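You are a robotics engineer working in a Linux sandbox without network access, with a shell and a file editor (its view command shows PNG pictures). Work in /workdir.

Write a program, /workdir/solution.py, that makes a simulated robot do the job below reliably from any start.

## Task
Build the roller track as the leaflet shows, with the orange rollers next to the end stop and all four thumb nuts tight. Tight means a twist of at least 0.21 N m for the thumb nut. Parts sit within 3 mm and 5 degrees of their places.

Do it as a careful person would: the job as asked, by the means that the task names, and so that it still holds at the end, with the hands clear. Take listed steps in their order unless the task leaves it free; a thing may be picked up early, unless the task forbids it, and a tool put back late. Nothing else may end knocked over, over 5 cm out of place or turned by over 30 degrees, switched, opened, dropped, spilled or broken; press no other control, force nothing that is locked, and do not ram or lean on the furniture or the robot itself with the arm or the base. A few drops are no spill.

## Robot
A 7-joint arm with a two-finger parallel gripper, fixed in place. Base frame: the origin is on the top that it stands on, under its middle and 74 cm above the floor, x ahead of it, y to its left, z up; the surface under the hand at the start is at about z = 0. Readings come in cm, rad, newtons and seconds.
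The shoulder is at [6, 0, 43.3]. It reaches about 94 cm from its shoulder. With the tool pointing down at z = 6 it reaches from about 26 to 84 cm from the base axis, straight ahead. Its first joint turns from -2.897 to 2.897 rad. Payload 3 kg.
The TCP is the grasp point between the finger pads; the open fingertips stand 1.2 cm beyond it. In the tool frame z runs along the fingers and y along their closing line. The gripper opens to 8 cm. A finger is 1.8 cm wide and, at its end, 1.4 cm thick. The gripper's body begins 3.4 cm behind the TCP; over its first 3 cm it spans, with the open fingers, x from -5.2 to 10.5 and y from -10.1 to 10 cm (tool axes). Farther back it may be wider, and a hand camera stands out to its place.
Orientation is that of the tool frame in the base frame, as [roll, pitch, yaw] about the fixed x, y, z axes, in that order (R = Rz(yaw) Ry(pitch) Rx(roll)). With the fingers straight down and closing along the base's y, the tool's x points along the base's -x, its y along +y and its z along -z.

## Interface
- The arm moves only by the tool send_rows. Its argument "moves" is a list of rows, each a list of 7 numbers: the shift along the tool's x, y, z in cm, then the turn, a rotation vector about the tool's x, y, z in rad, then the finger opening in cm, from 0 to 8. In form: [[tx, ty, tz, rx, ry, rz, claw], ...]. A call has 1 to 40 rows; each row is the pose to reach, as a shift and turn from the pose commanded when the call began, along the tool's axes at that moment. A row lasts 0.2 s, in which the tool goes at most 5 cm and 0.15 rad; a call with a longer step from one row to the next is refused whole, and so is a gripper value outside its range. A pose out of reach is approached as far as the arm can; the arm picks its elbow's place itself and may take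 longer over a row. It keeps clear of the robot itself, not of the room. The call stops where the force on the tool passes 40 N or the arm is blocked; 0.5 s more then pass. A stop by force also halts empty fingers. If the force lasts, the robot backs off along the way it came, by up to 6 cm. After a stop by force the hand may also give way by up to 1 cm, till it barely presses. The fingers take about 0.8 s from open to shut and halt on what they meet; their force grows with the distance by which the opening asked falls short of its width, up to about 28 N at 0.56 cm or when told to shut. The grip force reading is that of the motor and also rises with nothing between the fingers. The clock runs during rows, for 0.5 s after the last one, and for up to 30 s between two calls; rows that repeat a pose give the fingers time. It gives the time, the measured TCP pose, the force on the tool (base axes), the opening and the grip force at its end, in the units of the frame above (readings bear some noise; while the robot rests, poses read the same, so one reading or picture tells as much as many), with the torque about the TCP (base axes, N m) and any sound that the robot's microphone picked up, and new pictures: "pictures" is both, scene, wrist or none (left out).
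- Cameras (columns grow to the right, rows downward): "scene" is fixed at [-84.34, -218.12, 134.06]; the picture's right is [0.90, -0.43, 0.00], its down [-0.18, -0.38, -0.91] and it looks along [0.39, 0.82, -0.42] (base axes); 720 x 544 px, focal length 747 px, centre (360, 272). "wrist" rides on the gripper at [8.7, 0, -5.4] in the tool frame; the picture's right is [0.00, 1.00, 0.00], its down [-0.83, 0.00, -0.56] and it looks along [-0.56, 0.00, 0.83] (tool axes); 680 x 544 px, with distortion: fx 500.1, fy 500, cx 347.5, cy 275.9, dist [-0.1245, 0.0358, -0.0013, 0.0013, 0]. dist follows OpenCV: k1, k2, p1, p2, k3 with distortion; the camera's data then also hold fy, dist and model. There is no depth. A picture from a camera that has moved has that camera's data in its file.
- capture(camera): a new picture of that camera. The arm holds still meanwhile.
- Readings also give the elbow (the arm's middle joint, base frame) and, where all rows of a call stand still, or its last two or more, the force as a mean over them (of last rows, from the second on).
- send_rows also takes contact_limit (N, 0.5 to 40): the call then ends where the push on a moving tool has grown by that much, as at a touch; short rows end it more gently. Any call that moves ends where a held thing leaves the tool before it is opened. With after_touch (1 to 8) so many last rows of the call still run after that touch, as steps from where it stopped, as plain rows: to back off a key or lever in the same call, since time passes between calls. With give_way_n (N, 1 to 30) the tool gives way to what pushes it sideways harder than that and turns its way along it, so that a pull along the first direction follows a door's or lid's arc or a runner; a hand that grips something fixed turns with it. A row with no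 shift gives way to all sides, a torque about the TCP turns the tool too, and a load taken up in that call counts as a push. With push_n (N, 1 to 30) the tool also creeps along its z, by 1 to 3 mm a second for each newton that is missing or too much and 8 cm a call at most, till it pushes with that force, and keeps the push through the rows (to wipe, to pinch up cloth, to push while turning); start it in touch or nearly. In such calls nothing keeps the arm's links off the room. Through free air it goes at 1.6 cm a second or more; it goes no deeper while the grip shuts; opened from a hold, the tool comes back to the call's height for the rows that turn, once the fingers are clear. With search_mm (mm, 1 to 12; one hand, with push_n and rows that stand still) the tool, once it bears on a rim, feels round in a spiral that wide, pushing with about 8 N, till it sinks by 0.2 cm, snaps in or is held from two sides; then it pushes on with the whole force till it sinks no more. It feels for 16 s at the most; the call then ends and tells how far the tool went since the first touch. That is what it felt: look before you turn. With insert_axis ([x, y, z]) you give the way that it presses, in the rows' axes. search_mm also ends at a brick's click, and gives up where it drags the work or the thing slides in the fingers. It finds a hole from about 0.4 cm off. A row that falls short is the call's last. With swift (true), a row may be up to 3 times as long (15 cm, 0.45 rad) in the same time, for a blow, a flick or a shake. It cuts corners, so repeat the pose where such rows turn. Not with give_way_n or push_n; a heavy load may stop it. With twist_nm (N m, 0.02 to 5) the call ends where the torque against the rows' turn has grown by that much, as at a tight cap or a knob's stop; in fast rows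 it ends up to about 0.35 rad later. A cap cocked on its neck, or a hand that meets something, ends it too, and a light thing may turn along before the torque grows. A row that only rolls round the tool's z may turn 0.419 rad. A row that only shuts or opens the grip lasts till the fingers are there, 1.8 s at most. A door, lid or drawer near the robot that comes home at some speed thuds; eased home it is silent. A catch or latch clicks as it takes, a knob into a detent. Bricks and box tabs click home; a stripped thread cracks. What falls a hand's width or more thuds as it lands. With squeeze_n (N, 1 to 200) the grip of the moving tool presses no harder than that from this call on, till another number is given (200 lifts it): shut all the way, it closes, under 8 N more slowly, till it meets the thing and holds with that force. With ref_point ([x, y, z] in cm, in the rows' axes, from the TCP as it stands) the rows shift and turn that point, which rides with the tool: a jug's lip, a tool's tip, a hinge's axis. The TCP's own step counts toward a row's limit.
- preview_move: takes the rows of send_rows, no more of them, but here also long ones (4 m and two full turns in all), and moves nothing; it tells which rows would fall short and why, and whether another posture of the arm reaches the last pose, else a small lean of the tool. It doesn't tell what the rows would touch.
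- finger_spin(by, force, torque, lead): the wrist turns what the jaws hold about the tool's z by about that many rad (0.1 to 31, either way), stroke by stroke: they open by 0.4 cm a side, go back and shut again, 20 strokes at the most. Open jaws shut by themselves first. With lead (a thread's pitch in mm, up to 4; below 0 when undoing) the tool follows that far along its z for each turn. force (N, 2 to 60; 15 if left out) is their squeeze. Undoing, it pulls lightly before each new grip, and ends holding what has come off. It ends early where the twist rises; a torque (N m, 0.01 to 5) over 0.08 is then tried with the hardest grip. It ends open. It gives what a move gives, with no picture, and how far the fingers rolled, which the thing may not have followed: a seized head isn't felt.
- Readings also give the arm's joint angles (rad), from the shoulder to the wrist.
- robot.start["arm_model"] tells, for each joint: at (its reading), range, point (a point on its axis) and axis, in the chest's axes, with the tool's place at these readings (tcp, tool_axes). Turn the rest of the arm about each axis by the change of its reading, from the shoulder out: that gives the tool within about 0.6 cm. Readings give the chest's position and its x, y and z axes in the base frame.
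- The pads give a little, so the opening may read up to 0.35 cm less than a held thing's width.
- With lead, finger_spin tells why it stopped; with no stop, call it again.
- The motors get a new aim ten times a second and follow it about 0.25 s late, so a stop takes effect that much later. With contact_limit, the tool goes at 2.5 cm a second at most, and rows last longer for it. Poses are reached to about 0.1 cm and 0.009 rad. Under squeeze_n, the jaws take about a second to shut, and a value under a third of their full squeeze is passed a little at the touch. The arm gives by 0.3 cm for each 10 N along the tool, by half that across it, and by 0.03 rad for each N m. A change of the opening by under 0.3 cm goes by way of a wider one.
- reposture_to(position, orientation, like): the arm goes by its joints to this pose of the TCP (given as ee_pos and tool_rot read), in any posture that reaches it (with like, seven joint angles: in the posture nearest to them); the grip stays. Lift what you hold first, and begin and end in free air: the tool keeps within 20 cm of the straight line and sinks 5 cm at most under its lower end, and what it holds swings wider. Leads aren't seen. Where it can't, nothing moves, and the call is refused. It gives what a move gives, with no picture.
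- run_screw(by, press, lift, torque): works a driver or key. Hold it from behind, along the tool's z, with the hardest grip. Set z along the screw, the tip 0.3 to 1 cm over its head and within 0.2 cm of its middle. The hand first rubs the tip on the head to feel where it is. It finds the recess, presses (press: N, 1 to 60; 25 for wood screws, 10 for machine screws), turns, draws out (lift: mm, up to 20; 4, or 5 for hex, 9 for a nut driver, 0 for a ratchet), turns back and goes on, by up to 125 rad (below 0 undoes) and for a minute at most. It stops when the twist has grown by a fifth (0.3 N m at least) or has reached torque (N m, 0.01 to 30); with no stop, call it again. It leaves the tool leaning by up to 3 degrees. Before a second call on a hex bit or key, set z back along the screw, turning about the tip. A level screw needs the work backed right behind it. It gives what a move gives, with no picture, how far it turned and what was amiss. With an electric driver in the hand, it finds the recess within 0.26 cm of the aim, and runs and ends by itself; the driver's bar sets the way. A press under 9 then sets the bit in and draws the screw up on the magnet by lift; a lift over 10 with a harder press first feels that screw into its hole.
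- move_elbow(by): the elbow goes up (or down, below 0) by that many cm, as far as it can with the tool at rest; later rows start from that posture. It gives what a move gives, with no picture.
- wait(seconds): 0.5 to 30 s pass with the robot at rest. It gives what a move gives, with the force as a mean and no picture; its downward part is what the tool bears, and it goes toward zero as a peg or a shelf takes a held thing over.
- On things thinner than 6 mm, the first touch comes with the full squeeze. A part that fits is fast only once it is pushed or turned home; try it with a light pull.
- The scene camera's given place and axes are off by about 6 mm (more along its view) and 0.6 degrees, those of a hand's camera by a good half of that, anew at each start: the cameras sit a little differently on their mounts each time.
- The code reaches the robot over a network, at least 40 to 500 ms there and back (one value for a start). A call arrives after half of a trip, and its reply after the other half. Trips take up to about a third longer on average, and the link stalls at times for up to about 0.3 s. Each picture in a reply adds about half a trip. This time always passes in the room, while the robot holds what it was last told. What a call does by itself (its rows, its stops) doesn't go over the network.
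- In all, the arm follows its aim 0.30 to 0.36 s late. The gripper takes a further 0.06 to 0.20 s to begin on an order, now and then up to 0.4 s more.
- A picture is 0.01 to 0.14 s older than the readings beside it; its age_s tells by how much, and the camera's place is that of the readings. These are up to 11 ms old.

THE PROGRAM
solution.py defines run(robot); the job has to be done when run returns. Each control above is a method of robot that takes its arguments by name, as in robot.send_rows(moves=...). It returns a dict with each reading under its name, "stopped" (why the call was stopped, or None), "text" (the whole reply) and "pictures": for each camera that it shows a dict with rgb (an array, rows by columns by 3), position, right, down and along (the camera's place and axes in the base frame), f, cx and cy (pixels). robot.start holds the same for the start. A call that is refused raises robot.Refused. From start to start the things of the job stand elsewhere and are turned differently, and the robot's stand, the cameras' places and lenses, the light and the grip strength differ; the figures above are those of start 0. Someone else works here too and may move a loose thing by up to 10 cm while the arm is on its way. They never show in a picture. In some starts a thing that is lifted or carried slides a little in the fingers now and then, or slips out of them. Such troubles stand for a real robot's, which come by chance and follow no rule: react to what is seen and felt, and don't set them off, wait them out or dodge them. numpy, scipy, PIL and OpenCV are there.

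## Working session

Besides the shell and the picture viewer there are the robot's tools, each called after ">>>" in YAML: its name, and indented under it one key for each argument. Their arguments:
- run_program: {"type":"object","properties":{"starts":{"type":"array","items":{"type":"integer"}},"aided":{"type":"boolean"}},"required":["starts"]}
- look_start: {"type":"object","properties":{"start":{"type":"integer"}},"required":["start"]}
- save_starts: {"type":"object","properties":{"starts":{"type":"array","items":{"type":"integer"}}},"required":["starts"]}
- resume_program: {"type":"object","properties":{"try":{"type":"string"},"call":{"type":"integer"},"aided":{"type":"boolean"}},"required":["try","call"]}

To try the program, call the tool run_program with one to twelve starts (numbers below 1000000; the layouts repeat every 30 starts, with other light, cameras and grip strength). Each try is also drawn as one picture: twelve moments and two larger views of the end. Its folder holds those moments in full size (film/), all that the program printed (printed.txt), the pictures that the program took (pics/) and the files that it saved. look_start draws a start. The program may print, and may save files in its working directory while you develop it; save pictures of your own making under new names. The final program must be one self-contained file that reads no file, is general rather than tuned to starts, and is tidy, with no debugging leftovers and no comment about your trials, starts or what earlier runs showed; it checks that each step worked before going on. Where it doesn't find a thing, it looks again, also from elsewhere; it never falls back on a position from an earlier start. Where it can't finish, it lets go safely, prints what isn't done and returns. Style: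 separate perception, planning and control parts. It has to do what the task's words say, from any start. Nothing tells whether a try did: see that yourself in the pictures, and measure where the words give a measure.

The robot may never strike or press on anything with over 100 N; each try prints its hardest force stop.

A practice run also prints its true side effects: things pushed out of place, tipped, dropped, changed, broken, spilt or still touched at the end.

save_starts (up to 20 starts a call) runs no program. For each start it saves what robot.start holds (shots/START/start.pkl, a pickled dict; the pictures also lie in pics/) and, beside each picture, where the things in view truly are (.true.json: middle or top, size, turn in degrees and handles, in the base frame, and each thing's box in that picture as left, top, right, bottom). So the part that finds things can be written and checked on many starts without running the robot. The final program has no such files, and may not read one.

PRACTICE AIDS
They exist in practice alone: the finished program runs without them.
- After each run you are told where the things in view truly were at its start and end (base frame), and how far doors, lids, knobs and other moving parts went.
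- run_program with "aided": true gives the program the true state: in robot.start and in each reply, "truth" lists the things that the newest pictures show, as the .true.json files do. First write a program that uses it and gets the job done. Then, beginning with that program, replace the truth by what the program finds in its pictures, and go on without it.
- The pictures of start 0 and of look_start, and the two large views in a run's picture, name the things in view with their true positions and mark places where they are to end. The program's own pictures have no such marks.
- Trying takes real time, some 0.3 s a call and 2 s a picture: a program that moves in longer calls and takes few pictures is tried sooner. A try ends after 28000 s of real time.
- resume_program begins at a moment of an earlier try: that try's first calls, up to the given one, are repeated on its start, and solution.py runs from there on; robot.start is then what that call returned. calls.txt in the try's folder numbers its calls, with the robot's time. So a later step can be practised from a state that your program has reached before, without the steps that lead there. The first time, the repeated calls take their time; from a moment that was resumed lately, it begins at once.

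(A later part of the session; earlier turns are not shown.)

```bash
cd /workdir && wc -l src/*.py && cat src/00_head.py src/10_parts.py src/20_view.py
```

```text
   116 src/00_head.py
   203 src/10_parts.py
   259 src/20_view.py
   193 src/25_find.py
    97 src/28_bench.py
    96 src/30_kin.py
   198 src/35_route.py
   297 src/40_plan.py
   188 src/50_arm.py
   139 src/55_scout.py
   322 src/60_job.py
  2108 total
"""Builds the roller track shown on the leaflet.

Order of work: seven steel rollers, two orange rollers, the end stop, the two
guide bars, the four thumb nuts.

Lengths are in cm, angles in rad, poses are 4 x 4 matrices. Once the blue frame
is found, all poses are given in track coordinates: the origin is on the table
under the frame's middle, x runs across the track away from the robot, y along
the track and z up.
"""
import copy
import itertools
from contextlib import suppress
from dataclasses import dataclass, field

import cv2
import numpy as np
from scipy import ndimage
from scipy.spatial.transform import Rotation


class Trouble(Exception):
    """A step did not work out."""


# =============================================================================
# Geometry
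# =============================================================================

def turn(x=0.0, y=0.0, z=0.0):
    """The pose that turns by this rotation vector."""
    pose = np.eye(4)
    pose[:3, :3] = cv2.Rodrigues(np.array([x, y, z], float))[0]
    return pose


def shift(x=0.0, y=0.0, z=0.0):
    pose = np.eye(4)
    pose[:3, 3] = x, y, z
    return pose


def nudge(step):
    """The pose of six numbers: a shift, then a rotation vector."""
    return shift(*step[:3]) @ turn(*step[3:])


def inverse(pose):
    result = np.eye(4)
    result[:3, :3] = pose[:3, :3].T
    result[:3, 3] = -pose[:3, :3].T @ pose[:3, 3]
    return result


def apply(pose, points):
    return np.asarray(points, float) @ pose[:3, :3].T + pose[:3, 3]


def step_between(first, second):
    """Shift and rotation vector from one pose to another, in the first one's axes."""
    relative = inverse(first) @ second
    return np.r_[relative[:3, 3], Rotation.from_matrix(relative[:3, :3]).as_rotvec()]


def is_small(step, length, angle):
    return np.linalg.norm(step[:3]) < length and np.linalg.norm(step[3:]) < angle


def distance(first, second):
    return float(np.linalg.norm(first[:3, 3] - second[:3, 3]))


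def heading(pose):
    """Direction of a pose's x axis, seen from above."""
    return float(np.arctan2(pose[1, 0], pose[0, 0]))


def level(x, y, z, yaw=0.0):
    return shift(x, y, z) @ turn(z=yaw)


def pointing_down(x, y, z, yaw):
    """Tool pose with the fingers down and the camera on the side given by yaw."""
    return level(x, y, z, yaw) @ turn(x=np.pi)


def raised(pose, height):
    return shift(z=height) @ pose


def straight_path(first, second, stride=1.5, swing=0.08):
    """Poses along the straight way between two poses, the last one included."""
    step = step_between(first, second)
    count = int(np.ceil(max(np.linalg.norm(step[:3]) / stride, np.linalg.norm(step[3:]) / swing, 1)))
    return [first @ nudge(step * k / count) for k in range(1, count + 1)]


def box(centre, size, rounding=0.0):
    """A box as (pose, half sizes of its core, radius of its rounding)."""
    return shift(*centre), np.array(size, float) / 2 - rounding, rounding


def span(xs, ys, zs, rounding=0.0):
    """A box given by its extent along each axis."""
    extents = np.array([xs, ys, zs], float)
    return box(extents.mean(1), np.abs(extents[:, 1] - extents[:, 0]), rounding)


def placed(pose, boxes):
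    return [(pose @ own, half, rounding) for own, half, rounding in boxes]


def corners(solid):
    pose, half, rounding = solid
    return apply(pose, np.array(list(itertools.product((-1, 1), repeat=3))) * (half + rounding))


# =============================================================================
# The parts: their sizes, their outlines and the room they take
# =============================================================================

CUES = ("blue", "yellow", "red", "orange", "seam", "steel", "black", "light", "any")

RAIL_LENGTH, RAIL_INNER, RAIL_OUTER, RAIL_TOP = 47.0, 7.2, 9.8, 5.0
NOTCHES = 4.6 * np.arange(-4, 5)
ROLLER_SEAT = 4.25
SLOT, SLOT_FLOOR = 21.7, 2.0
STUD_ACROSS, STUD_ALONG, STUD_TOP = 8.7, 16.1, 7.8
ROLLER_RADIUS, ROLLER_BODY, ROLLER_CAPS, ROLLER_LENGTH = 1.4, 13.2, 13.96, 16.6
CAP_RADIUS = 1.35
STOP_SIZE = (16.6, 0.6, 7.5)
BAR_SIZE = (40.0, 2.2, 1.8)
NUT_RADIUS, NUT_HEIGHT, NUT_HEAD, THREAD_PITCH = 1.4, 1.6, 1.1, 0.1
LEAFLET_WIDTH, LEAFLET_HEIGHT, LEAFLET_RUN, LEAFLET_DEPTH = 42.0, 26.5, 15.3, 19.6

UP = np.array([0.0, 0.0, 1.0])
NOTHING = np.zeros(3)


def edge(start, end, outward, faces, cue, spacing):
    """Samples along an edge; they show where just one of the two faces is in sight.

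    Each sample is a row: point, tangent, outward direction, the faces' normals, cue, rounding.
    """
    length = np.linalg.norm(end - start)
    count = max(1, round(length / spacing))
    return [[*(start + (end - start) * (k + 0.5) / count), *((end - start) / length),
             *outward, *faces[0], *faces[1], CUES.index(cue), 0.0] for k in range(count)]


def polygon_sides(points, height):
    """Start, end and outward normal of each side of a counter-clockwise polygon."""
    points = np.c_[points, np.full(len(points), height)]
    for start, end in zip(points, np.roll(points, -1, 0)):
        normal = np.cross(end - start, UP)
        yield start, end, normal / np.linalg.norm(normal)


def prism_outline(points, low, high, cue, spacing, bottom=True):
    sides = list(polygon_sides(points, low))
    rise, rows = UP * (high - low), []
    for (start, end, normal), (_, _, before) in zip(sides, sides[-1:] + sides):
        rows += edge(start + rise, end + rise, normal + UP, (normal, UP), cue, spacing)
        rows += edge(start, start + rise, normal + before, (normal, before), cue, spacing / 2)
        if bottom:
            rows += edge(start, end, normal - UP, (normal, -UP), cue, spacing)
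    return np.array(rows)


def rim_outline(points, height, cue, spacing, hole=False):
    """The border of an upward face, or of a hole in it."""
    return np.array([row for start, end, normal in polygon_sides(points, height)
                     for row in edge(start, end, -normal if hole else normal, (UP, NOTHING), cue, spacing)])


def moved_outline(pose, outline):
    result = outline.copy()
    result[:, :15] = (outline[:, :15].reshape(-1, 3) @ pose[:3, :3].T).reshape(-1, 15)
    result[:, :3] += pose[:3, 3]
    return result


def circle(radius, count=24, x=0.0):
    angles = 2 * np.pi * np.arange(count) / count
    return np.c_[x + radius * np.cos(angles), radius * np.sin(angles)]


def rectangle(length, width):
    return np.array([[1, -1], [1, 1], [-1, 1], [-1, -1]]) * [length / 2, width / 2]


def box_outline(solid, cue, spacing):
    pose, half, rounding = solid
    outline = prism_outline(rectangle(*(2 * half[:2])), -half[2], half[2], cue, spacing)
    outline[:, 16] = rounding
    return moved_outline(pose, outline)


@dataclass(frozen=True, eq=False)
class Kind:
    """A kind of part. Its own x axis is its long one, its origin its middle."""
    name: str
    outline: np.ndarray
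    solids: list
    width: float = 0.0
    height: float = 0.0
    symmetry: int = 2

    def from_close_by(self, origin=np.eye(4)):
        """This kind with its own axes at the given pose, and with any contrast taken for a grey edge."""
        outline = moved_outline(origin, self.outline)
        outline[outline[:, 15] >= CUES.index("steel"), 15] = CUES.index("any")
        return Kind(self.name, outline, placed(origin, self.solids))


@dataclass(eq=False)
class Thing:
    kind: Kind
    pose: np.ndarray
    support: float = 1.0

    @property
    def solids(self):
        return placed(self.pose, self.kind.solids)

    @property
    def place(self):
        return self.pose[:3, 3]

    def meets(self, other):
        """Whether the middle of this thing lies in the other one, so that both cannot be real."""
        local = apply(inverse(other.pose), self.place)
        return bool((np.abs(local) < np.abs(other.kind.outline[:, :3]).max(0) + 0.4 * min(self.kind.width, self.kind.height)).all())


def frame_kind():
    def rails(top):
        return [span((side * RAIL_INNER, side * RAIL_OUTER), (-RAIL_LENGTH / 2, RAIL_LENGTH / 2), (0, top))
                for side in (-1, 1)]

    bevel = 0.08
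    ties = [span((-RAIL_INNER, RAIL_INNER), (side * 16, side * 19), (0, 0.55)) for side in (-1, 1)]
    outline = np.vstack([box_outline(solid, "blue", 0.7) for solid in rails(RAIL_TOP - bevel) + ties])
    return Kind("frame", outline, rails(RAIL_TOP) + ties)


def roller_kind(name, cue):
    """Each half of a roller shows the flanks of its body, a black cap, and the seam between them."""
    sides = list(polygon_sides(circle(ROLLER_RADIUS, 36), 0.0))
    body = UP * ROLLER_BODY / 2
    rows = list(prism_outline(circle(CAP_RADIUS, 36), ROLLER_BODY / 2, ROLLER_CAPS / 2, "black", 0.2, bottom=False))
    for (start, end, normal), (_, _, before) in zip(sides, sides[-1:] + sides):
        rows += edge(start, start + 0.95 * body, normal + before, (normal, before), cue, 0.5)
        rows += edge(start + body, end + body, -UP, (normal, NOTHING), "seam", 0.25)
    outline = [moved_outline(turn(y=side * np.pi / 2), np.array(rows)) for side in (-1, 1)]
    # The solid is a little slim, as a finger may brush a roller in its cradle.
    solids = [box(NOTHING, (ROLLER_CAPS + 1.2, 2.4, 2 * ROLLER_RADIUS), 1.15), box(NOTHING, (ROLLER_LENGTH, 0.8, 0.8), 0.3)]
    return Kind(name, np.vstack(outline), solids, 2 * ROLLER_RADIUS, 2 * ROLLER_RADIUS)


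def bar_kind():
    solid = box(NOTHING, BAR_SIZE, 0.07)
    holes = [rim_outline(circle(0.42, 20, side * STUD_ALONG), BAR_SIZE[2] / 2, "light", 1.0, hole=True)
             for side in (-1, 1)]
    return Kind("guide bar", np.vstack([box_outline(solid, "yellow", 0.4), *holes]), [solid], *BAR_SIZE[1:])


def nut_kind():
    """Only the head makes the outline; it hides the narrow collar under it."""
    outline = [prism_outline(circle(NUT_RADIUS - 0.03), NUT_HEIGHT / 2 - NUT_HEAD, NUT_HEIGHT / 2, "black", 0.4),
               rim_outline(circle(0.35, 16), NUT_HEIGHT / 2, "light", 1.0, hole=True)]
    solid = box(NOTHING, (2 * NUT_RADIUS, 2 * NUT_RADIUS, NUT_HEIGHT), 0.7)
    return Kind("thumb nut", np.vstack(outline), [solid], 2 * NUT_RADIUS - 0.1, NUT_HEIGHT, 12)


def leaflet_kind():
    """The leaflet's origin is the middle of its front foot; its face leans back along x.

    Its two sides make the outline, as the foot lies in the frame's shadow.
    """
    slant = np.hypot(LEAFLET_HEIGHT, LEAFLET_RUN)
    face = shift(LEAFLET_RUN / 2, 0, LEAFLET_HEIGHT / 2) @ turn(y=-np.arctan2(LEAFLET_HEIGHT, LEAFLET_RUN))
    border = rim_outline(rectangle(0.9 * slant, LEAFLET_WIDTH), 0.0, "steel", 0.5)
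    outline = moved_outline(face, border[np.abs(border[:, 7]) > 0.5])
    solids = [*placed(face, [span((-slant / 2, slant / 2), (-LEAFLET_WIDTH / 2, LEAFLET_WIDTH / 2), (-4, 0))]),
              span((LEAFLET_RUN, LEAFLET_DEPTH), (-LEAFLET_WIDTH / 2, LEAFLET_WIDTH / 2), (0, LEAFLET_HEIGHT - 2))]
    return Kind("leaflet", outline, solids)


FRAME, BAR, NUT, LEAFLET = frame_kind(), bar_kind(), nut_kind(), leaflet_kind()
STEEL_ROLLER, ORANGE_ROLLER = roller_kind("steel roller", "steel"), roller_kind("orange roller", "orange")
STOP = Kind("end stop", box_outline(box(NOTHING, STOP_SIZE, 0.14), "red", 0.25), [box(NOTHING, STOP_SIZE)], *STOP_SIZE[1:])
ROLLERS = (STEEL_ROLLER, ORANGE_ROLLER)

STUDS = [box((x, y, (RAIL_TOP + STUD_TOP) / 2), (0.6, 0.6, STUD_TOP - RAIL_TOP), 0.25)
         for x in (-STUD_ACROSS, STUD_ACROSS) for y in (-STUD_ALONG, STUD_ALONG)]

# What a roller and the stop are delivered in, relative to the table under their middle.
CRADLE = [span((-8.6, 8.6), (-2.2, 2.2), (0, 0.5)), *[span((side * 7.2, side * 8.6), (-2.2, 2.2), (0, 2.9)) for side in (-1, 1)]]
HOLDER = [span((-5.7, 5.7), (-1.8, 1.8), (0, 3.0))]

# The robot's own shape: the stand in base axes, the hand in tool axes.
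STAND = [span((-30, 14.7), (-13, 21.6), (7, 10)), box((0, 0, 0), (22, 22, 28), 10.0),
         span((-15, 15.8), (-11, 11), (10, 50), 8.0)]
PALM = [span((-2.0, 2.0), (-10.15, 10.15), (-3.4, -12.6)), span((-2.5, 2.5), (-10.15, 10.15), (-4.2, -12.6)),
        span((-3.2, 3.2), (-10.15, 10.15), (-6.0, -12.6)), span((-5.2, 0), (-2.6, 2.6), (-4.4, -9.0)),
        span((3, 10.6), (-2.0, 2.0), (-5.0, -10.5)), span((-6.0, 6.0), (-6.0, 6.0), (-9, -29), 4.0)]
FINGERTIP = 1.2


def fingers(opening):
    return [solid for side in (-1, 1) for solid in (
        span((-0.9, 0.9), (side * opening / 2, side * (opening / 2 + 1.4)), (-0.7, FINGERTIP), 0.1),
        span((-1.0, 1.0), (side * (opening / 2 + 0.3), side * (opening / 2 + 1.9)), (-1.6, -0.7), 0.4),
        span((-1.05, 1.05), (side * opening / 2, side * (opening / 2 + 2.7)), (-3.4, -1.5), 0.4))]


def hand(opening):
    return PALM + fingers(opening)

# =============================================================================
# Perception: pictures and the fitting of outlines to them
# =============================================================================

FINEST_GRAIN = 26  # pixels to the cm


def camera_pose(picture):
    pose = shift(*picture["position"])
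    axes = np.array([picture["right"], picture["down"], picture["along"]]).T
    pose[:3, :3] = Rotation.from_matrix(axes).as_matrix()
    return pose


def sample(image, pixels):
    pixels = np.clip(pixels, -1e4, 1e4).astype(np.float32)
    return cv2.remap(image, pixels[..., 0], pixels[..., 1], cv2.INTER_LINEAR, borderMode=cv2.BORDER_REPLICATE)


def hidden(eye, points, solids, margin=0.0):
    """Which points lie behind one of the boxes, as seen from the eye."""
    result = np.zeros(points.shape[:-1], bool)
    for pose, half, rounding in solids:
        size = half + 0.7 * rounding + margin
        start = (eye - pose[:3, 3]) @ pose[:3, :3]
        rays = (points - eye) @ pose[:3, :3] + 1e-9
        first, second = (-size - start) / rays, (size - start) / rays
        enter, leave = np.minimum(first, second).max(-1), np.maximum(first, second).min(-1)
        result |= (enter < leave) & (enter < 1) & (leave > 0)
    return result


@dataclass
class Calibration:
    """Where the robot stands, and how its hand camera is off in place and colour."""
    base: np.ndarray = field(default_factory=lambda: np.eye(4))
    camera: np.ndarray = field(default_factory=lambda: np.eye(4))
    tool_offset: np.ndarray = field(default_factory=lambda: np.zeros(3))
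    cast: np.ndarray = field(default_factory=lambda: np.zeros(2))


class View:
    """A picture of the hand camera, with the reading of the tool that goes with it."""

    def __init__(self, picture, reading, opening, calibration):
        self.rgb = cv2.GaussianBlur(picture["rgb"].astype(np.float32), (0, 0), 0.7)
        self.told, self.reading, self.opening = camera_pose(picture), reading, opening
        self.calibration = calibration
        self.focal = np.array([picture["f"], picture.get("fy", picture["f"])])
        self.centre = np.array([picture["cx"], picture["cy"]])
        self.distortion = np.array(picture.get("dist", np.zeros(5)))
        self._cues = {}

    @property
    def pose(self):
        return self.calibration.base @ self.told @ self.calibration.camera

    @property
    def tool(self):
        return self.calibration.base @ shift(*self.calibration.tool_offset) @ self.reading

    @property
    def eye(self):
        return self.pose[:3, 3]

    def suited_to(self, place, grain=FINEST_GRAIN):
        """This view, made coarser if the place is so near that edges would look blunt."""
        factor = np.linalg.norm(place - self.eye) * grain / self.focal[0]
        if factor > 0.8:
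            return self
        view = copy.copy(self)
        view.rgb = cv2.resize(self.rgb, None, fx=factor, fy=factor, interpolation=cv2.INTER_AREA)
        view.focal, view.centre, view._cues = self.focal * factor, (self.centre + 0.5) * factor - 0.5, {}
        return view

    def project(self, points, pose=None):
        """Pixels of points; those far out of sight land far outside the picture."""
        local = apply(inverse(self.pose if pose is None else pose), points)
        x, y = np.moveaxis(local[..., :2] / np.maximum(local[..., 2:], 1e-3), -1, 0)
        k1, k2, p1, p2, k3 = self.distortion
        square = np.minimum(x * x + y * y, 1.5)
        gain = 1 + square * (k1 + square * (k2 + square * k3))
        x, y = (x * gain + 2 * p1 * x * y + p2 * (square + 2 * x * x),
                y * gain + 2 * p2 * x * y + p1 * (square + 2 * y * y))
        return np.stack([x, y], -1) * self.focal + self.centre

    def shows(self, points, blockers=(), border=4):
        pixels = self.project(points)
        inside = ((pixels > border) & (pixels < np.array(self.rgb.shape[1::-1]) - 1 - border)).all(-1)
        inside[inside] = ~hidden(self.eye, points[inside], [*placed(self.tool, fingers(self.opening)), *blockers], 0.12)
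        return inside

    def covers(self, thing, blockers):
        """The share of a thing that is in sight."""
        return self.shows(apply(thing.pose, thing.kind.outline[::7, :3]), blockers).mean()

    def chroma(self):
        """The logarithms of red over green and of green over blue."""
        logs = np.log(cv2.GaussianBlur(self.rgb, (0, 0), 0.8) + 2)
        return logs[..., :2] - logs[..., 1:]

    def cue(self, name):
        """A picture that is high where things have this colour; 0.3 is a clear contrast."""
        key = (name, *self.calibration.cast)
        if key not in self._cues:
            rg, gb = np.moveaxis(self.chroma() - self.calibration.cast.astype(np.float32), -1, 0)
            light = np.log(self.rgb.max(-1) + 2)
            tint = np.minimum(np.abs(rg + gb + 0.2), 0.8)
            self._cues[key] = {
                "blue": lambda: np.clip(-rg - gb, 0.0, 0.7),
                "yellow": lambda: np.clip(gb - np.abs(rg), 0.0, 0.9),
                "red": lambda: np.clip(rg - np.abs(gb), 0.1, 1.0),
                "orange": lambda: np.clip(np.minimum(rg, gb), 0.2, 0.7) * 2,
                "steel": lambda: light - 0.6 * tint,
                "black": lambda: -light - 0.8 * tint,
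                "seam": lambda: -light,
                "light": lambda: light,
                "grey": lambda: -tint,
                "warm": lambda: rg + gb,
                "any": lambda: 0.7 * np.log(self.rgb + 6),
            }[name]()
        return self._cues[key]

    def edges(self, outline, pose, reach, blockers):
        """Looks across a part's outline for the edges that belong to it.

        Returns the samples that are in sight, their normals in the picture,
        the pixels found, and whether there was an edge.
        """
        rows = moved_outline(pose, outline)
        sight = self.eye - rows[:, :3]
        sight /= np.linalg.norm(sight, axis=1, keepdims=True)
        facing = [np.sum(rows[:, k:k + 3] * sight, 1) for k in (9, 12)]
        keep = np.where(rows[:, 12:15].any(1), (facing[0] > 0) != (facing[1] > 0), facing[0] > 0.2)
        bulges = np.cross(rows[:, 3:6], sight)
        bulges *= np.sign(np.sum(bulges * rows[:, 6:9], 1, keepdims=True)) / (np.linalg.norm(bulges, axis=1, keepdims=True) + 1e-9)
        rows[:, :3] += rows[:, 16:] * bulges
        keep[keep] = self.shows(rows[keep, :3] + 0.4 * sight[keep], blockers)
        rows = rows[keep]
        if not len(rows):
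            return rows, np.zeros((0, 2)), np.zeros((0, 2)), np.zeros(0, bool)
        pixels = self.project(rows[:, :3])
        normals = (self.project(rows[:, :3] + 0.01 * rows[:, 3:6]) - pixels)[:, ::-1] * [1, -1]
        normals *= np.sign(np.sum(normals * (self.project(rows[:, :3] + 0.01 * rows[:, 6:9]) - pixels), 1))[:, None]
        normals /= np.linalg.norm(normals, axis=1, keepdims=True) + 1e-12
        lines = pixels[:, None] + np.arange(-reach - 3, reach + 4)[:, None] * normals[:, None]
        offsets = np.arange(-reach, reach + 1)
        drops = np.zeros((len(rows), len(offsets)))
        for index in np.unique(rows[:, 15]):
            chosen = rows[:, 15] == index
            profiles = sample(self.cue(CUES[int(index)]), lines[chosen])
            drop = ndimage.correlate1d(profiles, np.array([1, 1, 1, 0, -1, -1, -1]) / 3, axis=1)[:, 3:-3]
            drops[chosen] = drop if drop.ndim == 2 else np.linalg.norm(drop, axis=2)
        best = np.argmax(drops * (1 - 0.4 * np.abs(offsets) / reach), 1)
        found = drops[np.arange(len(best)), best] > 0.13
        pixels = pixels + offsets[best, None] * normals
        return moved_outline(inverse(pose), rows), normals, pixels + self._half_way(pixels, normals)[:, None] * normals, found

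    def _half_way(self, pixels, normals):
        """How far along the normals the colour is half way between inside and outside."""
        colours = sample(self.rgb, pixels[:, None] + np.arange(-3, 4)[:, None] * normals[:, None])
        contrast = colours[:, :1] - colours[:, -1:]
        shares = np.sum((colours - colours[:, -1:]) * contrast, 2) / (np.sum(contrast ** 2, 2) + 1e-6)
        return np.clip(shares, 0, 1).sum(1) - 3.5


def fit(kind, pose, views, leeway, reach=12, blockers=(), camera_leeway=None):
    """Fits a part's outline to the views, starting from a rough pose.

    leeway tells how far the pose may be off along and about the part's own axes;
    with camera_leeway the camera's place on its mount is corrected as well.
    The result's support is the share of the outline that lies on an edge; holes count half.
    """
    scales = np.r_[leeway, np.zeros(6) if camera_leeway is None else camera_leeway]
    free = np.flatnonzero(scales)
    calibration, values = views[0].calibration, np.zeros(12)
    mount = calibration.camera

    def misses(trial):
        part, camera = pose @ nudge(trial[:6]), mount @ nudge(trial[6:])
        return np.concatenate([
            np.sum((view.project(apply(part, rows[:, :3]), calibration.base @ view.told @ camera) - pixels) * normals, 1)
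            for view, (rows, normals, pixels, _) in zip(views, matches)])

    for window in (reach, reach, (reach + 3) // 2, (reach + 8) // 4, 3, 3):
        matches = [view.edges(kind.outline, pose @ nudge(values[:6]), window, blockers) for view in views]
        found = np.concatenate([match[3] for match in matches])
        if found.sum() < 8:
            return Thing(kind, pose, 0.0)
        errors = misses(values)
        slopes = np.array([(misses(values + 1e-4 * np.eye(12)[k]) - errors) / 1e-4 for k in free]).T * scales[free]
        step = np.zeros(len(free))
        for tolerance in np.geomspace(window, max(0.6, window / 6), 5):
            weights = found / (1 + ((errors + slopes @ step) / tolerance) ** 2) ** 2 / 2
            step = -np.linalg.solve(slopes.T @ (slopes * weights[:, None]) + np.eye(len(free)),
                                    slopes.T @ (weights * errors) + values[free] / scales[free])
        values[free] += step * scales[free]
        calibration.camera = mount @ nudge(values[6:])
    hits = found & (np.abs(misses(values)) < 1.8)
    cues = np.concatenate([match[0][:, 15] for match in matches])
    return Thing(kind, pose @ nudge(values[:6]), float(np.mean([hits[cues == cue].mean() for cue in np.unique(cues)])))


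def best_fit(kind, pose, steps, views, leeway, reach, blockers):
    """The best of the fits that start from a rough pose, and from a few steps away from it."""
    best = Thing(kind, pose, 0.0)
    views = [view for view in views if view.covers(best, blockers) > 0.08]
    for step in [np.zeros(6), *steps] if views else []:
        best = max(best, fit(kind, pose @ nudge(step), views, leeway, reach, blockers), key=lambda thing: thing.support)
        if best.support > 0.83:
            break
    return best


def either_way(axis, amount):
    return [side * amount * np.eye(6)[axis] for side in (-1, 1)]


class Plan:
    """The views of a level surface, merged into a map."""

    def __init__(self, views, xs, ys, height, cell=0.3, blockers=()):
        self.origin, self.cell, self.height = np.array([xs[0], ys[0]]), cell, height
        x, y = np.meshgrid(np.arange(*xs, cell), np.arange(*ys, cell))
        points = np.dstack([x, y, np.full_like(x, height)])
        self.layers = []
        for view in views:
            steepness = (view.eye[2] - height) / np.linalg.norm(view.eye - points, axis=2)
            self.layers.append((view, view.project(points), view.shows(points, blockers) * steepness ** 10))
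        self.seen = sum(weight for _, _, weight in self.layers) > 0

    def image(self, cue):
        total = sum(sample(view.cue(cue), pixels) * weight for view, pixels, weight in self.layers)
        return (total / (sum(weight for _, _, weight in self.layers) + 1e-12)).astype(np.float32)

    def search(self, cue, shape, radius, yaws, contrast, count):
        """Level poses where a shape stands out from what lies round it, the clearest first.

        shape(x, y) gives a mask of the part and masks of its surroundings.
        """
        image, seen = self.image(cue), self.seen.astype(np.float32)
        steps = np.arange(-int(radius / self.cell), int(radius / self.cell) + 1) * self.cell
        x, y = np.meshgrid(steps, steps)
        best, best_yaw = np.full(image.shape, -1.0), np.zeros(image.shape)
        for yaw in yaws:
            means, shares = [], []
            for mask in shape(x * np.cos(yaw) + y * np.sin(yaw), y * np.cos(yaw) - x * np.sin(yaw)):
                kernel = (mask / mask.sum()).astype(np.float32)
                shares.append(cv2.filter2D(seen, -1, kernel, borderType=cv2.BORDER_CONSTANT))
                means.append(cv2.filter2D(image, -1, kernel, borderType=cv2.BORDER_CONSTANT) / (shares[-1] + 1e-4))
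            around = np.where(np.array(shares[1:]) > 0.2, means[1:], means[0])
            score = (means[0] - (around.max(0) + around.mean(0)) / 2) * np.clip(shares[0] * 2 - 0.6, 0, 1)
            best_yaw[score > best] = yaw
            best = np.maximum(best, score)
        peaks = np.argwhere((best == ndimage.maximum_filter(best, int(2.0 / self.cell) | 1)) & (best > contrast))
        peaks = sorted(peaks, key=lambda peak: -best[tuple(peak)])[:count]
        return [level(*(self.origin + peak[::-1] * self.cell), self.height, best_yaw[tuple(peak)]) for peak in peaks]
```

```bash
cd /workdir && cat src/25_find.py src/28_bench.py
```

```text
# =============================================================================
# Perception: finding the frame and the parts
# =============================================================================

FRAME_CHROMA = np.array([-0.36, -0.34])
CAMERA_LEEWAY = (0.4, 0.4, 0.4, 0.008, 0.008, 0.008)
TABLE_X, TABLE_Y = (-46.0, 22.0), (-58.0, 64.0)


def frame_shape(x, y):
    x, y = np.abs(x), np.abs(y)
    rails = (x > RAIL_INNER) & (x < RAIL_OUTER) & (y < RAIL_LENGTH / 2)
    return [rails | ((x < 7) & (y > 16) & (y < 19)), ((x < 5.5) & (y < 14)) | ((x > 11.5) & (x < 13) & (y < 24)),
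            (x > 6) & (x < 11) & (y > 24.5) & (y < 27)]


def strip_shape(length, width, flanks, ends):
    """A strip, the two bands beside it and the two patches past its ends."""
    def shape(x, y):
        beside = [(np.abs(x) < length / 2) & (side * y > flanks[0]) & (side * y < flanks[1]) for side in (-1, 1)]
        beyond = [(np.abs(y) < width / 2) & (side * x > ends[0]) & (side * x < ends[1]) for side in (-1, 1)]
        return [(np.abs(x) < length / 2) & (np.abs(y) < width / 2), *beside, *beyond]
    return shape


def nut_shape(x, y):
    radius = np.hypot(x, y)
    ring = (radius > 1.9) & (radius < 2.5)
    return [radius < 1.1, *[ring & (way > 1.3) for way in (x, -x, y, -y)]]


def half_turn(step):
    return np.radians(np.arange(-90, 90, step))


def spot_frame(views):
    """The rough pose of the frame in the views' coordinates, or None."""
    plan = Plan(views, (-10, 85), (-75, 75), 3.0, cell=0.5)
    for pose in plan.search("blue", frame_shape, 29, half_turn(3), 0.15, 3):
        yaw = heading(pose) + (np.pi if pose[:2, 0] @ pose[:2, 3] < 0 else 0.0)
        frame = fit(FRAME, level(*pose[:2, 3], 0.0, yaw), views, (1, 1, 0, 0, 0, 0.05), 16)
        if frame.support > 0.25:
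            return frame.pose
    return None


def calibrate(views):
    """Moves the origin onto the frame, and corrects the camera's mount and colours by it."""
    calibration = views[0].calibration
    tops = np.array([[side * 9.2, y, RAIL_TOP] for side in (-1, 1) for y in np.linspace(-14, 14, 15)])
    chromas = [sample(view.chroma(), view.project(tops)[None])[0, view.shows(tops)] for view in views]
    calibration.cast = np.median(np.vstack(chromas), 0) - FRAME_CHROMA
    frame = Thing(FRAME, np.eye(4))
    for reach in (24, 5):
        frame = fit(FRAME, frame.pose, views, (1, 1, 0.1, 0, 0, 0.02), reach, camera_leeway=CAMERA_LEEWAY)
    calibration.base = inverse(frame.pose) @ calibration.base

    # The camera's reported place is the tool's reading plus the mount plus a small fixed offset.
    slopes = np.vstack([np.hstack([view.reading[:3, :3], np.eye(3)]) for view in views] + [0.3 * np.eye(6)[3:]])
    gaps = np.concatenate([view.told[:3, 3] - view.reading[:3, 3] for view in views] + [NOTHING])
    calibration.tool_offset = np.linalg.lstsq(slopes, gaps, rcond=None)[0][3:]
    return frame.support


def slot_end(views):
    """The end of the frame (-1 or 1 along y) that has the deep slot for the stop."""
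    def darkness(end):
        across = [[side * 7.8, end * (SLOT + step), RAIL_TOP] for side in (-1, 1) for step in (-1.0, 0.0, 1.0)]
        points = np.array(across).reshape(2, 3, 3)
        lights = np.vstack([sample(view.cue("light"), view.project(points))[view.shows(points).all(1)] for view in views])
        return np.mean(lights @ [0.5, -1.0, 0.5]) if len(lights) else 0.0
    return max((-1, 1), key=darkness)


def distinct(things, apart):
    """The best supported things, without those found twice."""
    result = []
    for thing in sorted(things, key=lambda thing: -thing.support):
        if all(np.linalg.norm(thing.place - other.place) > apart for other in result):
            result.append(thing)
    return result


@dataclass(frozen=True)
class Looks:
    """How a kind of part is searched for, and what support a fit needs: of a new part, and of a known one."""
    cues: tuple
    shape: callable
    radius: float
    yaws: np.ndarray
    usual_height: float
    leeway: tuple
    steps: list
    reach: int
    support: tuple


def roller_looks(cue):
    return Looks((cue,), strip_shape(12, 1.4, (1.7, 2.4), (7.3, 8)), 8.2, half_turn(3), 2.35,
                 (0.5, 0.5, 0.08, 0, 0, 0.05), either_way(0, 0.4) + either_way(5, 0.06), 8, (0.52, 0.5))


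LOOKS = {
    STEEL_ROLLER: roller_looks("steel"),
    ORANGE_ROLLER: roller_looks("orange"),
    STOP: Looks(("red",), strip_shape(15, 1.0, (4.5, 5.5), (10, 12)), 13, half_turn(4), 4.33,
                (1, 1, 0.04, 0.03, 0.004, 0.1), either_way(1, 1.0), 20, (0.65, 0.55)),
    BAR: Looks(("yellow",), strip_shape(39, 1.6, (1.9, 2.8), (20.7, 22.5)), 23, half_turn(2), 0.85,
               (1, 1, 0.05, 0, 0, 0.1), either_way(0, 1.2), 14, (0.68, 0.6)),
    # A nut is darker than the table or, where it lies in deep shadow, at least greyer.
    NUT: Looks(("black", "grey"), nut_shape, 2.6, np.zeros(1), 0.75, (0.5, 0.5, 0.05, 0, 0, 0), [], 8, (0.7, 0.55)),
}
ASKEW = np.array([0, 0, 1.0, 0, 0.1, 0])


def is_orange(thing, views):
    points = apply(thing.pose, [[x, 0, 0] for x in np.linspace(-5, 5, 11)])
    shades = np.concatenate([sample(view.cue("orange"), view.project(points)[None])[0, view.shows(points)]
                             for view in views])
    return len(shades) > 0 and np.median(shades) > 0.9


def refit(thing, views, blockers, known=True, extra_leeway=0.0):
    """The thing as the views show it near its known pose, or None if it is not there."""
    kind, looks = thing.kind, LOOKS[thing.kind]
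    views = [view.suited_to(thing.place) for view in views]
    found = best_fit(kind.from_close_by() if known else kind, thing.pose, looks.steps, views,
                     np.add(looks.leeway, extra_leeway), looks.reach, blockers)
    found.kind = kind
    if found.support < looks.support[known] or (kind in ROLLERS and is_orange(found, views) != (kind is ORANGE_ROLLER)):
        return None
    return found


def find(kind, views, blockers, askew=False):
    """The parts of a kind that lie as they usually do or, if askew, at any height that two views agree on."""
    looks, found = LOOKS[kind], []
    for height in np.arange(kind.height / 2, 8.0, 1.6) if askew else [looks.usual_height]:
        plan = Plan(views, TABLE_X, TABLE_Y, height + 0.3 * kind.height / 2, 0.4 if looks.radius > 10 else 0.25, blockers)
        for cue in looks.cues:
            for spot in plan.search(cue, looks.shape, looks.radius, looks.yaws, 0.15, int(6 + 50 / looks.radius)):
                rough = Thing(kind, level(*spot[:2, 3], height, heading(spot)))
                found.append(refit(rough, views, blockers, False, ASKEW * askew))
    found = [thing for thing in found if thing and sum(view.covers(thing, blockers) > 0.3 for view in views) > askew]
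    return distinct(found, 0.8 * max(kind.width, 2.2))


def find_held(kind, held, view, blockers):
    """A part's pose in the tool's axes, where it may have slid or tipped between the pads; or None."""
    shape, focus = kind.from_close_by(held), apply(view.tool, [4, 0, 0])
    coarse, fine = view.suited_to(focus), view.suited_to(focus, 55)
    slides = itertools.product((0, -0.6, 0.6), np.arange(-0.5, kind.height / 2 + 0.6, 0.5),
                               (0, -0.08, 0.08, -0.18, 0.18), (0, -0.04, 0.04))
    best, best_score = None, 0.62
    for x, z, pitch, twist in sorted(slides, key=lambda slide: np.abs(slide) @ (2, 1, 8, 50)):
        if kind is NUT and (x or pitch or twist):
            continue
        leeway = (0.08, 0.05, 0.3, 0, 0, 0) if kind is NUT else (0.3, 0.03, 0.3, abs(twist), 0.05, 0.003 + abs(twist))
        rough = fit(shape, view.tool @ shift(x, 0, z) @ turn(0, pitch, twist), [coarse], leeway, 10, blockers)
        if rough.support > 0.6:
            found = fit(shape, rough.pose, [fine], leeway, 5, blockers)
            score = found.support - 0.04 * np.abs(step_between(view.tool, found.pose)) @ (1, 1, 1, 8, 8, 8)
            if score > best_score:
                best, best_score = inverse(view.tool) @ found.pose @ held, score
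        if best_score > 0.78:
            break
    return best


def find_leaflet(views, blockers):
    """Tries places behind the frame for one where the white sheet ends at both of its sides."""
    probes = np.array([[share * LEAFLET_RUN, side * (LEAFLET_WIDTH / 2 + step), share * LEAFLET_HEIGHT]
                       for step in (-1.0, 1.0) for side in (-1, 1) for share in np.linspace(0.1, 0.9, 7)])
    poses = np.array([level(x, y, 0.0, yaw) for x in np.arange(RAIL_OUTER - 0.5, 26, 1.2)
                      for y in np.arange(-25, 25, 0.7) for yaw in np.radians(np.arange(-12, 13, 4))])
    points = np.einsum("nab,kb->nka", poses[:, :3, :3], probes) + poses[:, None, :3, 3]
    scores = np.zeros(len(poses))
    for view in views:
        inner, outer = np.split(sample(view.cue("steel"), view.project(points)), 2, axis=1)
        scores += np.sum(np.clip(inner - outer, -0.3, 0.4) * np.logical_and(*np.split(view.shows(points), 2, axis=1)), 1)
    leaflet = best_fit(LEAFLET, poses[scores.argmax()], either_way(5, 0.05), views, (1.5, 1.0, 0.0, 0.0, 0.0, 0.08), 16, blockers)
    return leaflet if leaflet.support > 0.6 else None


def table_ends(views):
    """How far the table's colour is seen to go on at both ends of the track."""
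    plan = Plan(views, (-22, 6), (-80, 80), 0.0, cell=0.5)
    warmth = plan.image("warm")
    along = plan.origin[1] + plan.cell * np.arange(len(warmth))
    usual = np.median(warmth[plan.seen & (np.abs(along) < 45)[:, None]])
    table = np.mean(plan.seen & (np.abs(warmth - usual) < 0.35), 1) > 0.2
    return [side * np.min(side * along[~table & (side * along > 48)], initial=80) for side in (-1, 1)]


# =============================================================================
# What is known of the bench
# =============================================================================

DELIVERED_IN = {STEEL_ROLLER: CRADLE, ORANGE_ROLLER: CRADLE, STOP: HOLDER}


def in_frame(place):
    return abs(place[0]) < RAIL_OUTER and abs(place[1]) < RAIL_LENGTH / 2 + 1.5


@dataclass(frozen=True, eq=False)
class Seat:
    """A place for a part: where it ends, and from what height above that it is guided."""
    name: str
    kind: Kind
    pose: np.ndarray
    entry: float
    built_in: bool = True

    def holds(self, pose):
        """Whether a part of the right kind with this pose sits level on the seat."""
        step = inverse(self.pose) @ pose
        square = np.linalg.norm(step[2 if self.kind is NUT else 1:3, 0]) < 0.04
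        return bool(square and np.linalg.norm(step[:3, 3]) < 0.35)

    def has_caught(self, thing):
        """Whether a loose part already sits on the seat or, being a nut, anywhere on its stud."""
        rise = np.clip(thing.place[2] - self.pose[2, 3], 0, self.entry) if self.kind is NUT else 0.0
        return self.holds(raised(thing.pose, -rise))


def seats_in_order(stop_end):
    """The seats in the leaflet's order; stop_end is the end of the frame with the slot."""
    kinds = [STEEL_ROLLER] * 7 + [ORANGE_ROLLER] * 2
    rails = (("far", STUD_ACROSS), ("near", -STUD_ACROSS))
    bar_top = RAIL_TOP + BAR.height
    return [
        *[Seat(f"{kind.name} in notch {number}", kind, level(0, stop_end * along, ROLLER_SEAT), 2.1)
          for number, (kind, along) in enumerate(zip(kinds, NOTCHES), 1)],
        Seat("end stop in its slot", STOP, level(0, stop_end * SLOT, SLOT_FLOOR + STOP.height / 2), RAIL_TOP - SLOT_FLOOR),
        *[Seat(f"guide bar on the {rail} rail", BAR, level(x, 0, RAIL_TOP + BAR.height / 2, np.pi / 2), STUD_TOP - RAIL_TOP)
          for rail, x in rails],
        *[Seat(f"thumb nut on the {side} {rail} stud", NUT, level(x, y, bar_top + NUT_HEIGHT / 2), STUD_TOP - bar_top)
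          for rail, x in rails for side, y in (("left", STUD_ALONG), ("right", -STUD_ALONG))]]


@dataclass
class Bench:
    """What is known to stand where."""
    calibration: Calibration
    surveyed: bool = False
    ends: tuple = (-90.0, 90.0)
    leaflet: Thing = None
    leaflet_pushed: bool = False
    fixtures: list = field(default_factory=list)
    loose: list = field(default_factory=list)
    seats: list = field(default_factory=list)
    built: dict = field(default_factory=dict)
    out_of_reach: list = field(default_factory=list)

    def add(self, thing):
        """Notes a loose part; one that stands as it was delivered has a holder under it."""
        self.loose.append(thing)
        if thing.kind in DELIVERED_IN and abs(thing.place[2] - LOOKS[thing.kind].usual_height) < 0.3:
            self.fixtures += placed(level(*thing.place[:2], 0.0, heading(thing.pose)), DELIVERED_IN[thing.kind])

    def open_seats(self):
        return [seat for seat in self.seats if seat not in self.built]

    def missing(self, kind):
        """How many parts of a kind are still needed and have not been found."""
        return sum(seat.kind is kind for seat in self.open_seats()) - len(self.of_kind(kind))

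    def of_kind(self, kind):
        return [thing for thing in self.loose if thing.kind is kind]

    def parts(self, without=None):
        things = [*self.loose, *self.built.values(), self.leaflet]
        return [solid for thing in things if thing not in (None, without) for solid in thing.solids]

    def blockers(self, without=None):
        """What may hide a part from the camera."""
        return placed(self.calibration.base, STAND[:1]) + FRAME.solids[:2] + self.parts(without)

    def obstacles(self, without=None):
        """What the arm must keep clear of. Before the survey, that is all the room above the table."""
        walls = [span((-90, 90), (end, 3 * end), (0, 120)) for end in self.ends]
        if not self.surveyed:
            return placed(self.calibration.base, STAND) + walls + [span((-150, 150), (-150, 150), (0, LEAFLET_HEIGHT))]
        table = [span((-150, 150), (-150, 150), (-10, -0.05)), span((33, 90), (-150, 150), (0, 120))]
        return (placed(self.calibration.base, STAND) + walls + table + FRAME.solids + STUDS
                + self.fixtures + self.parts(without))
```

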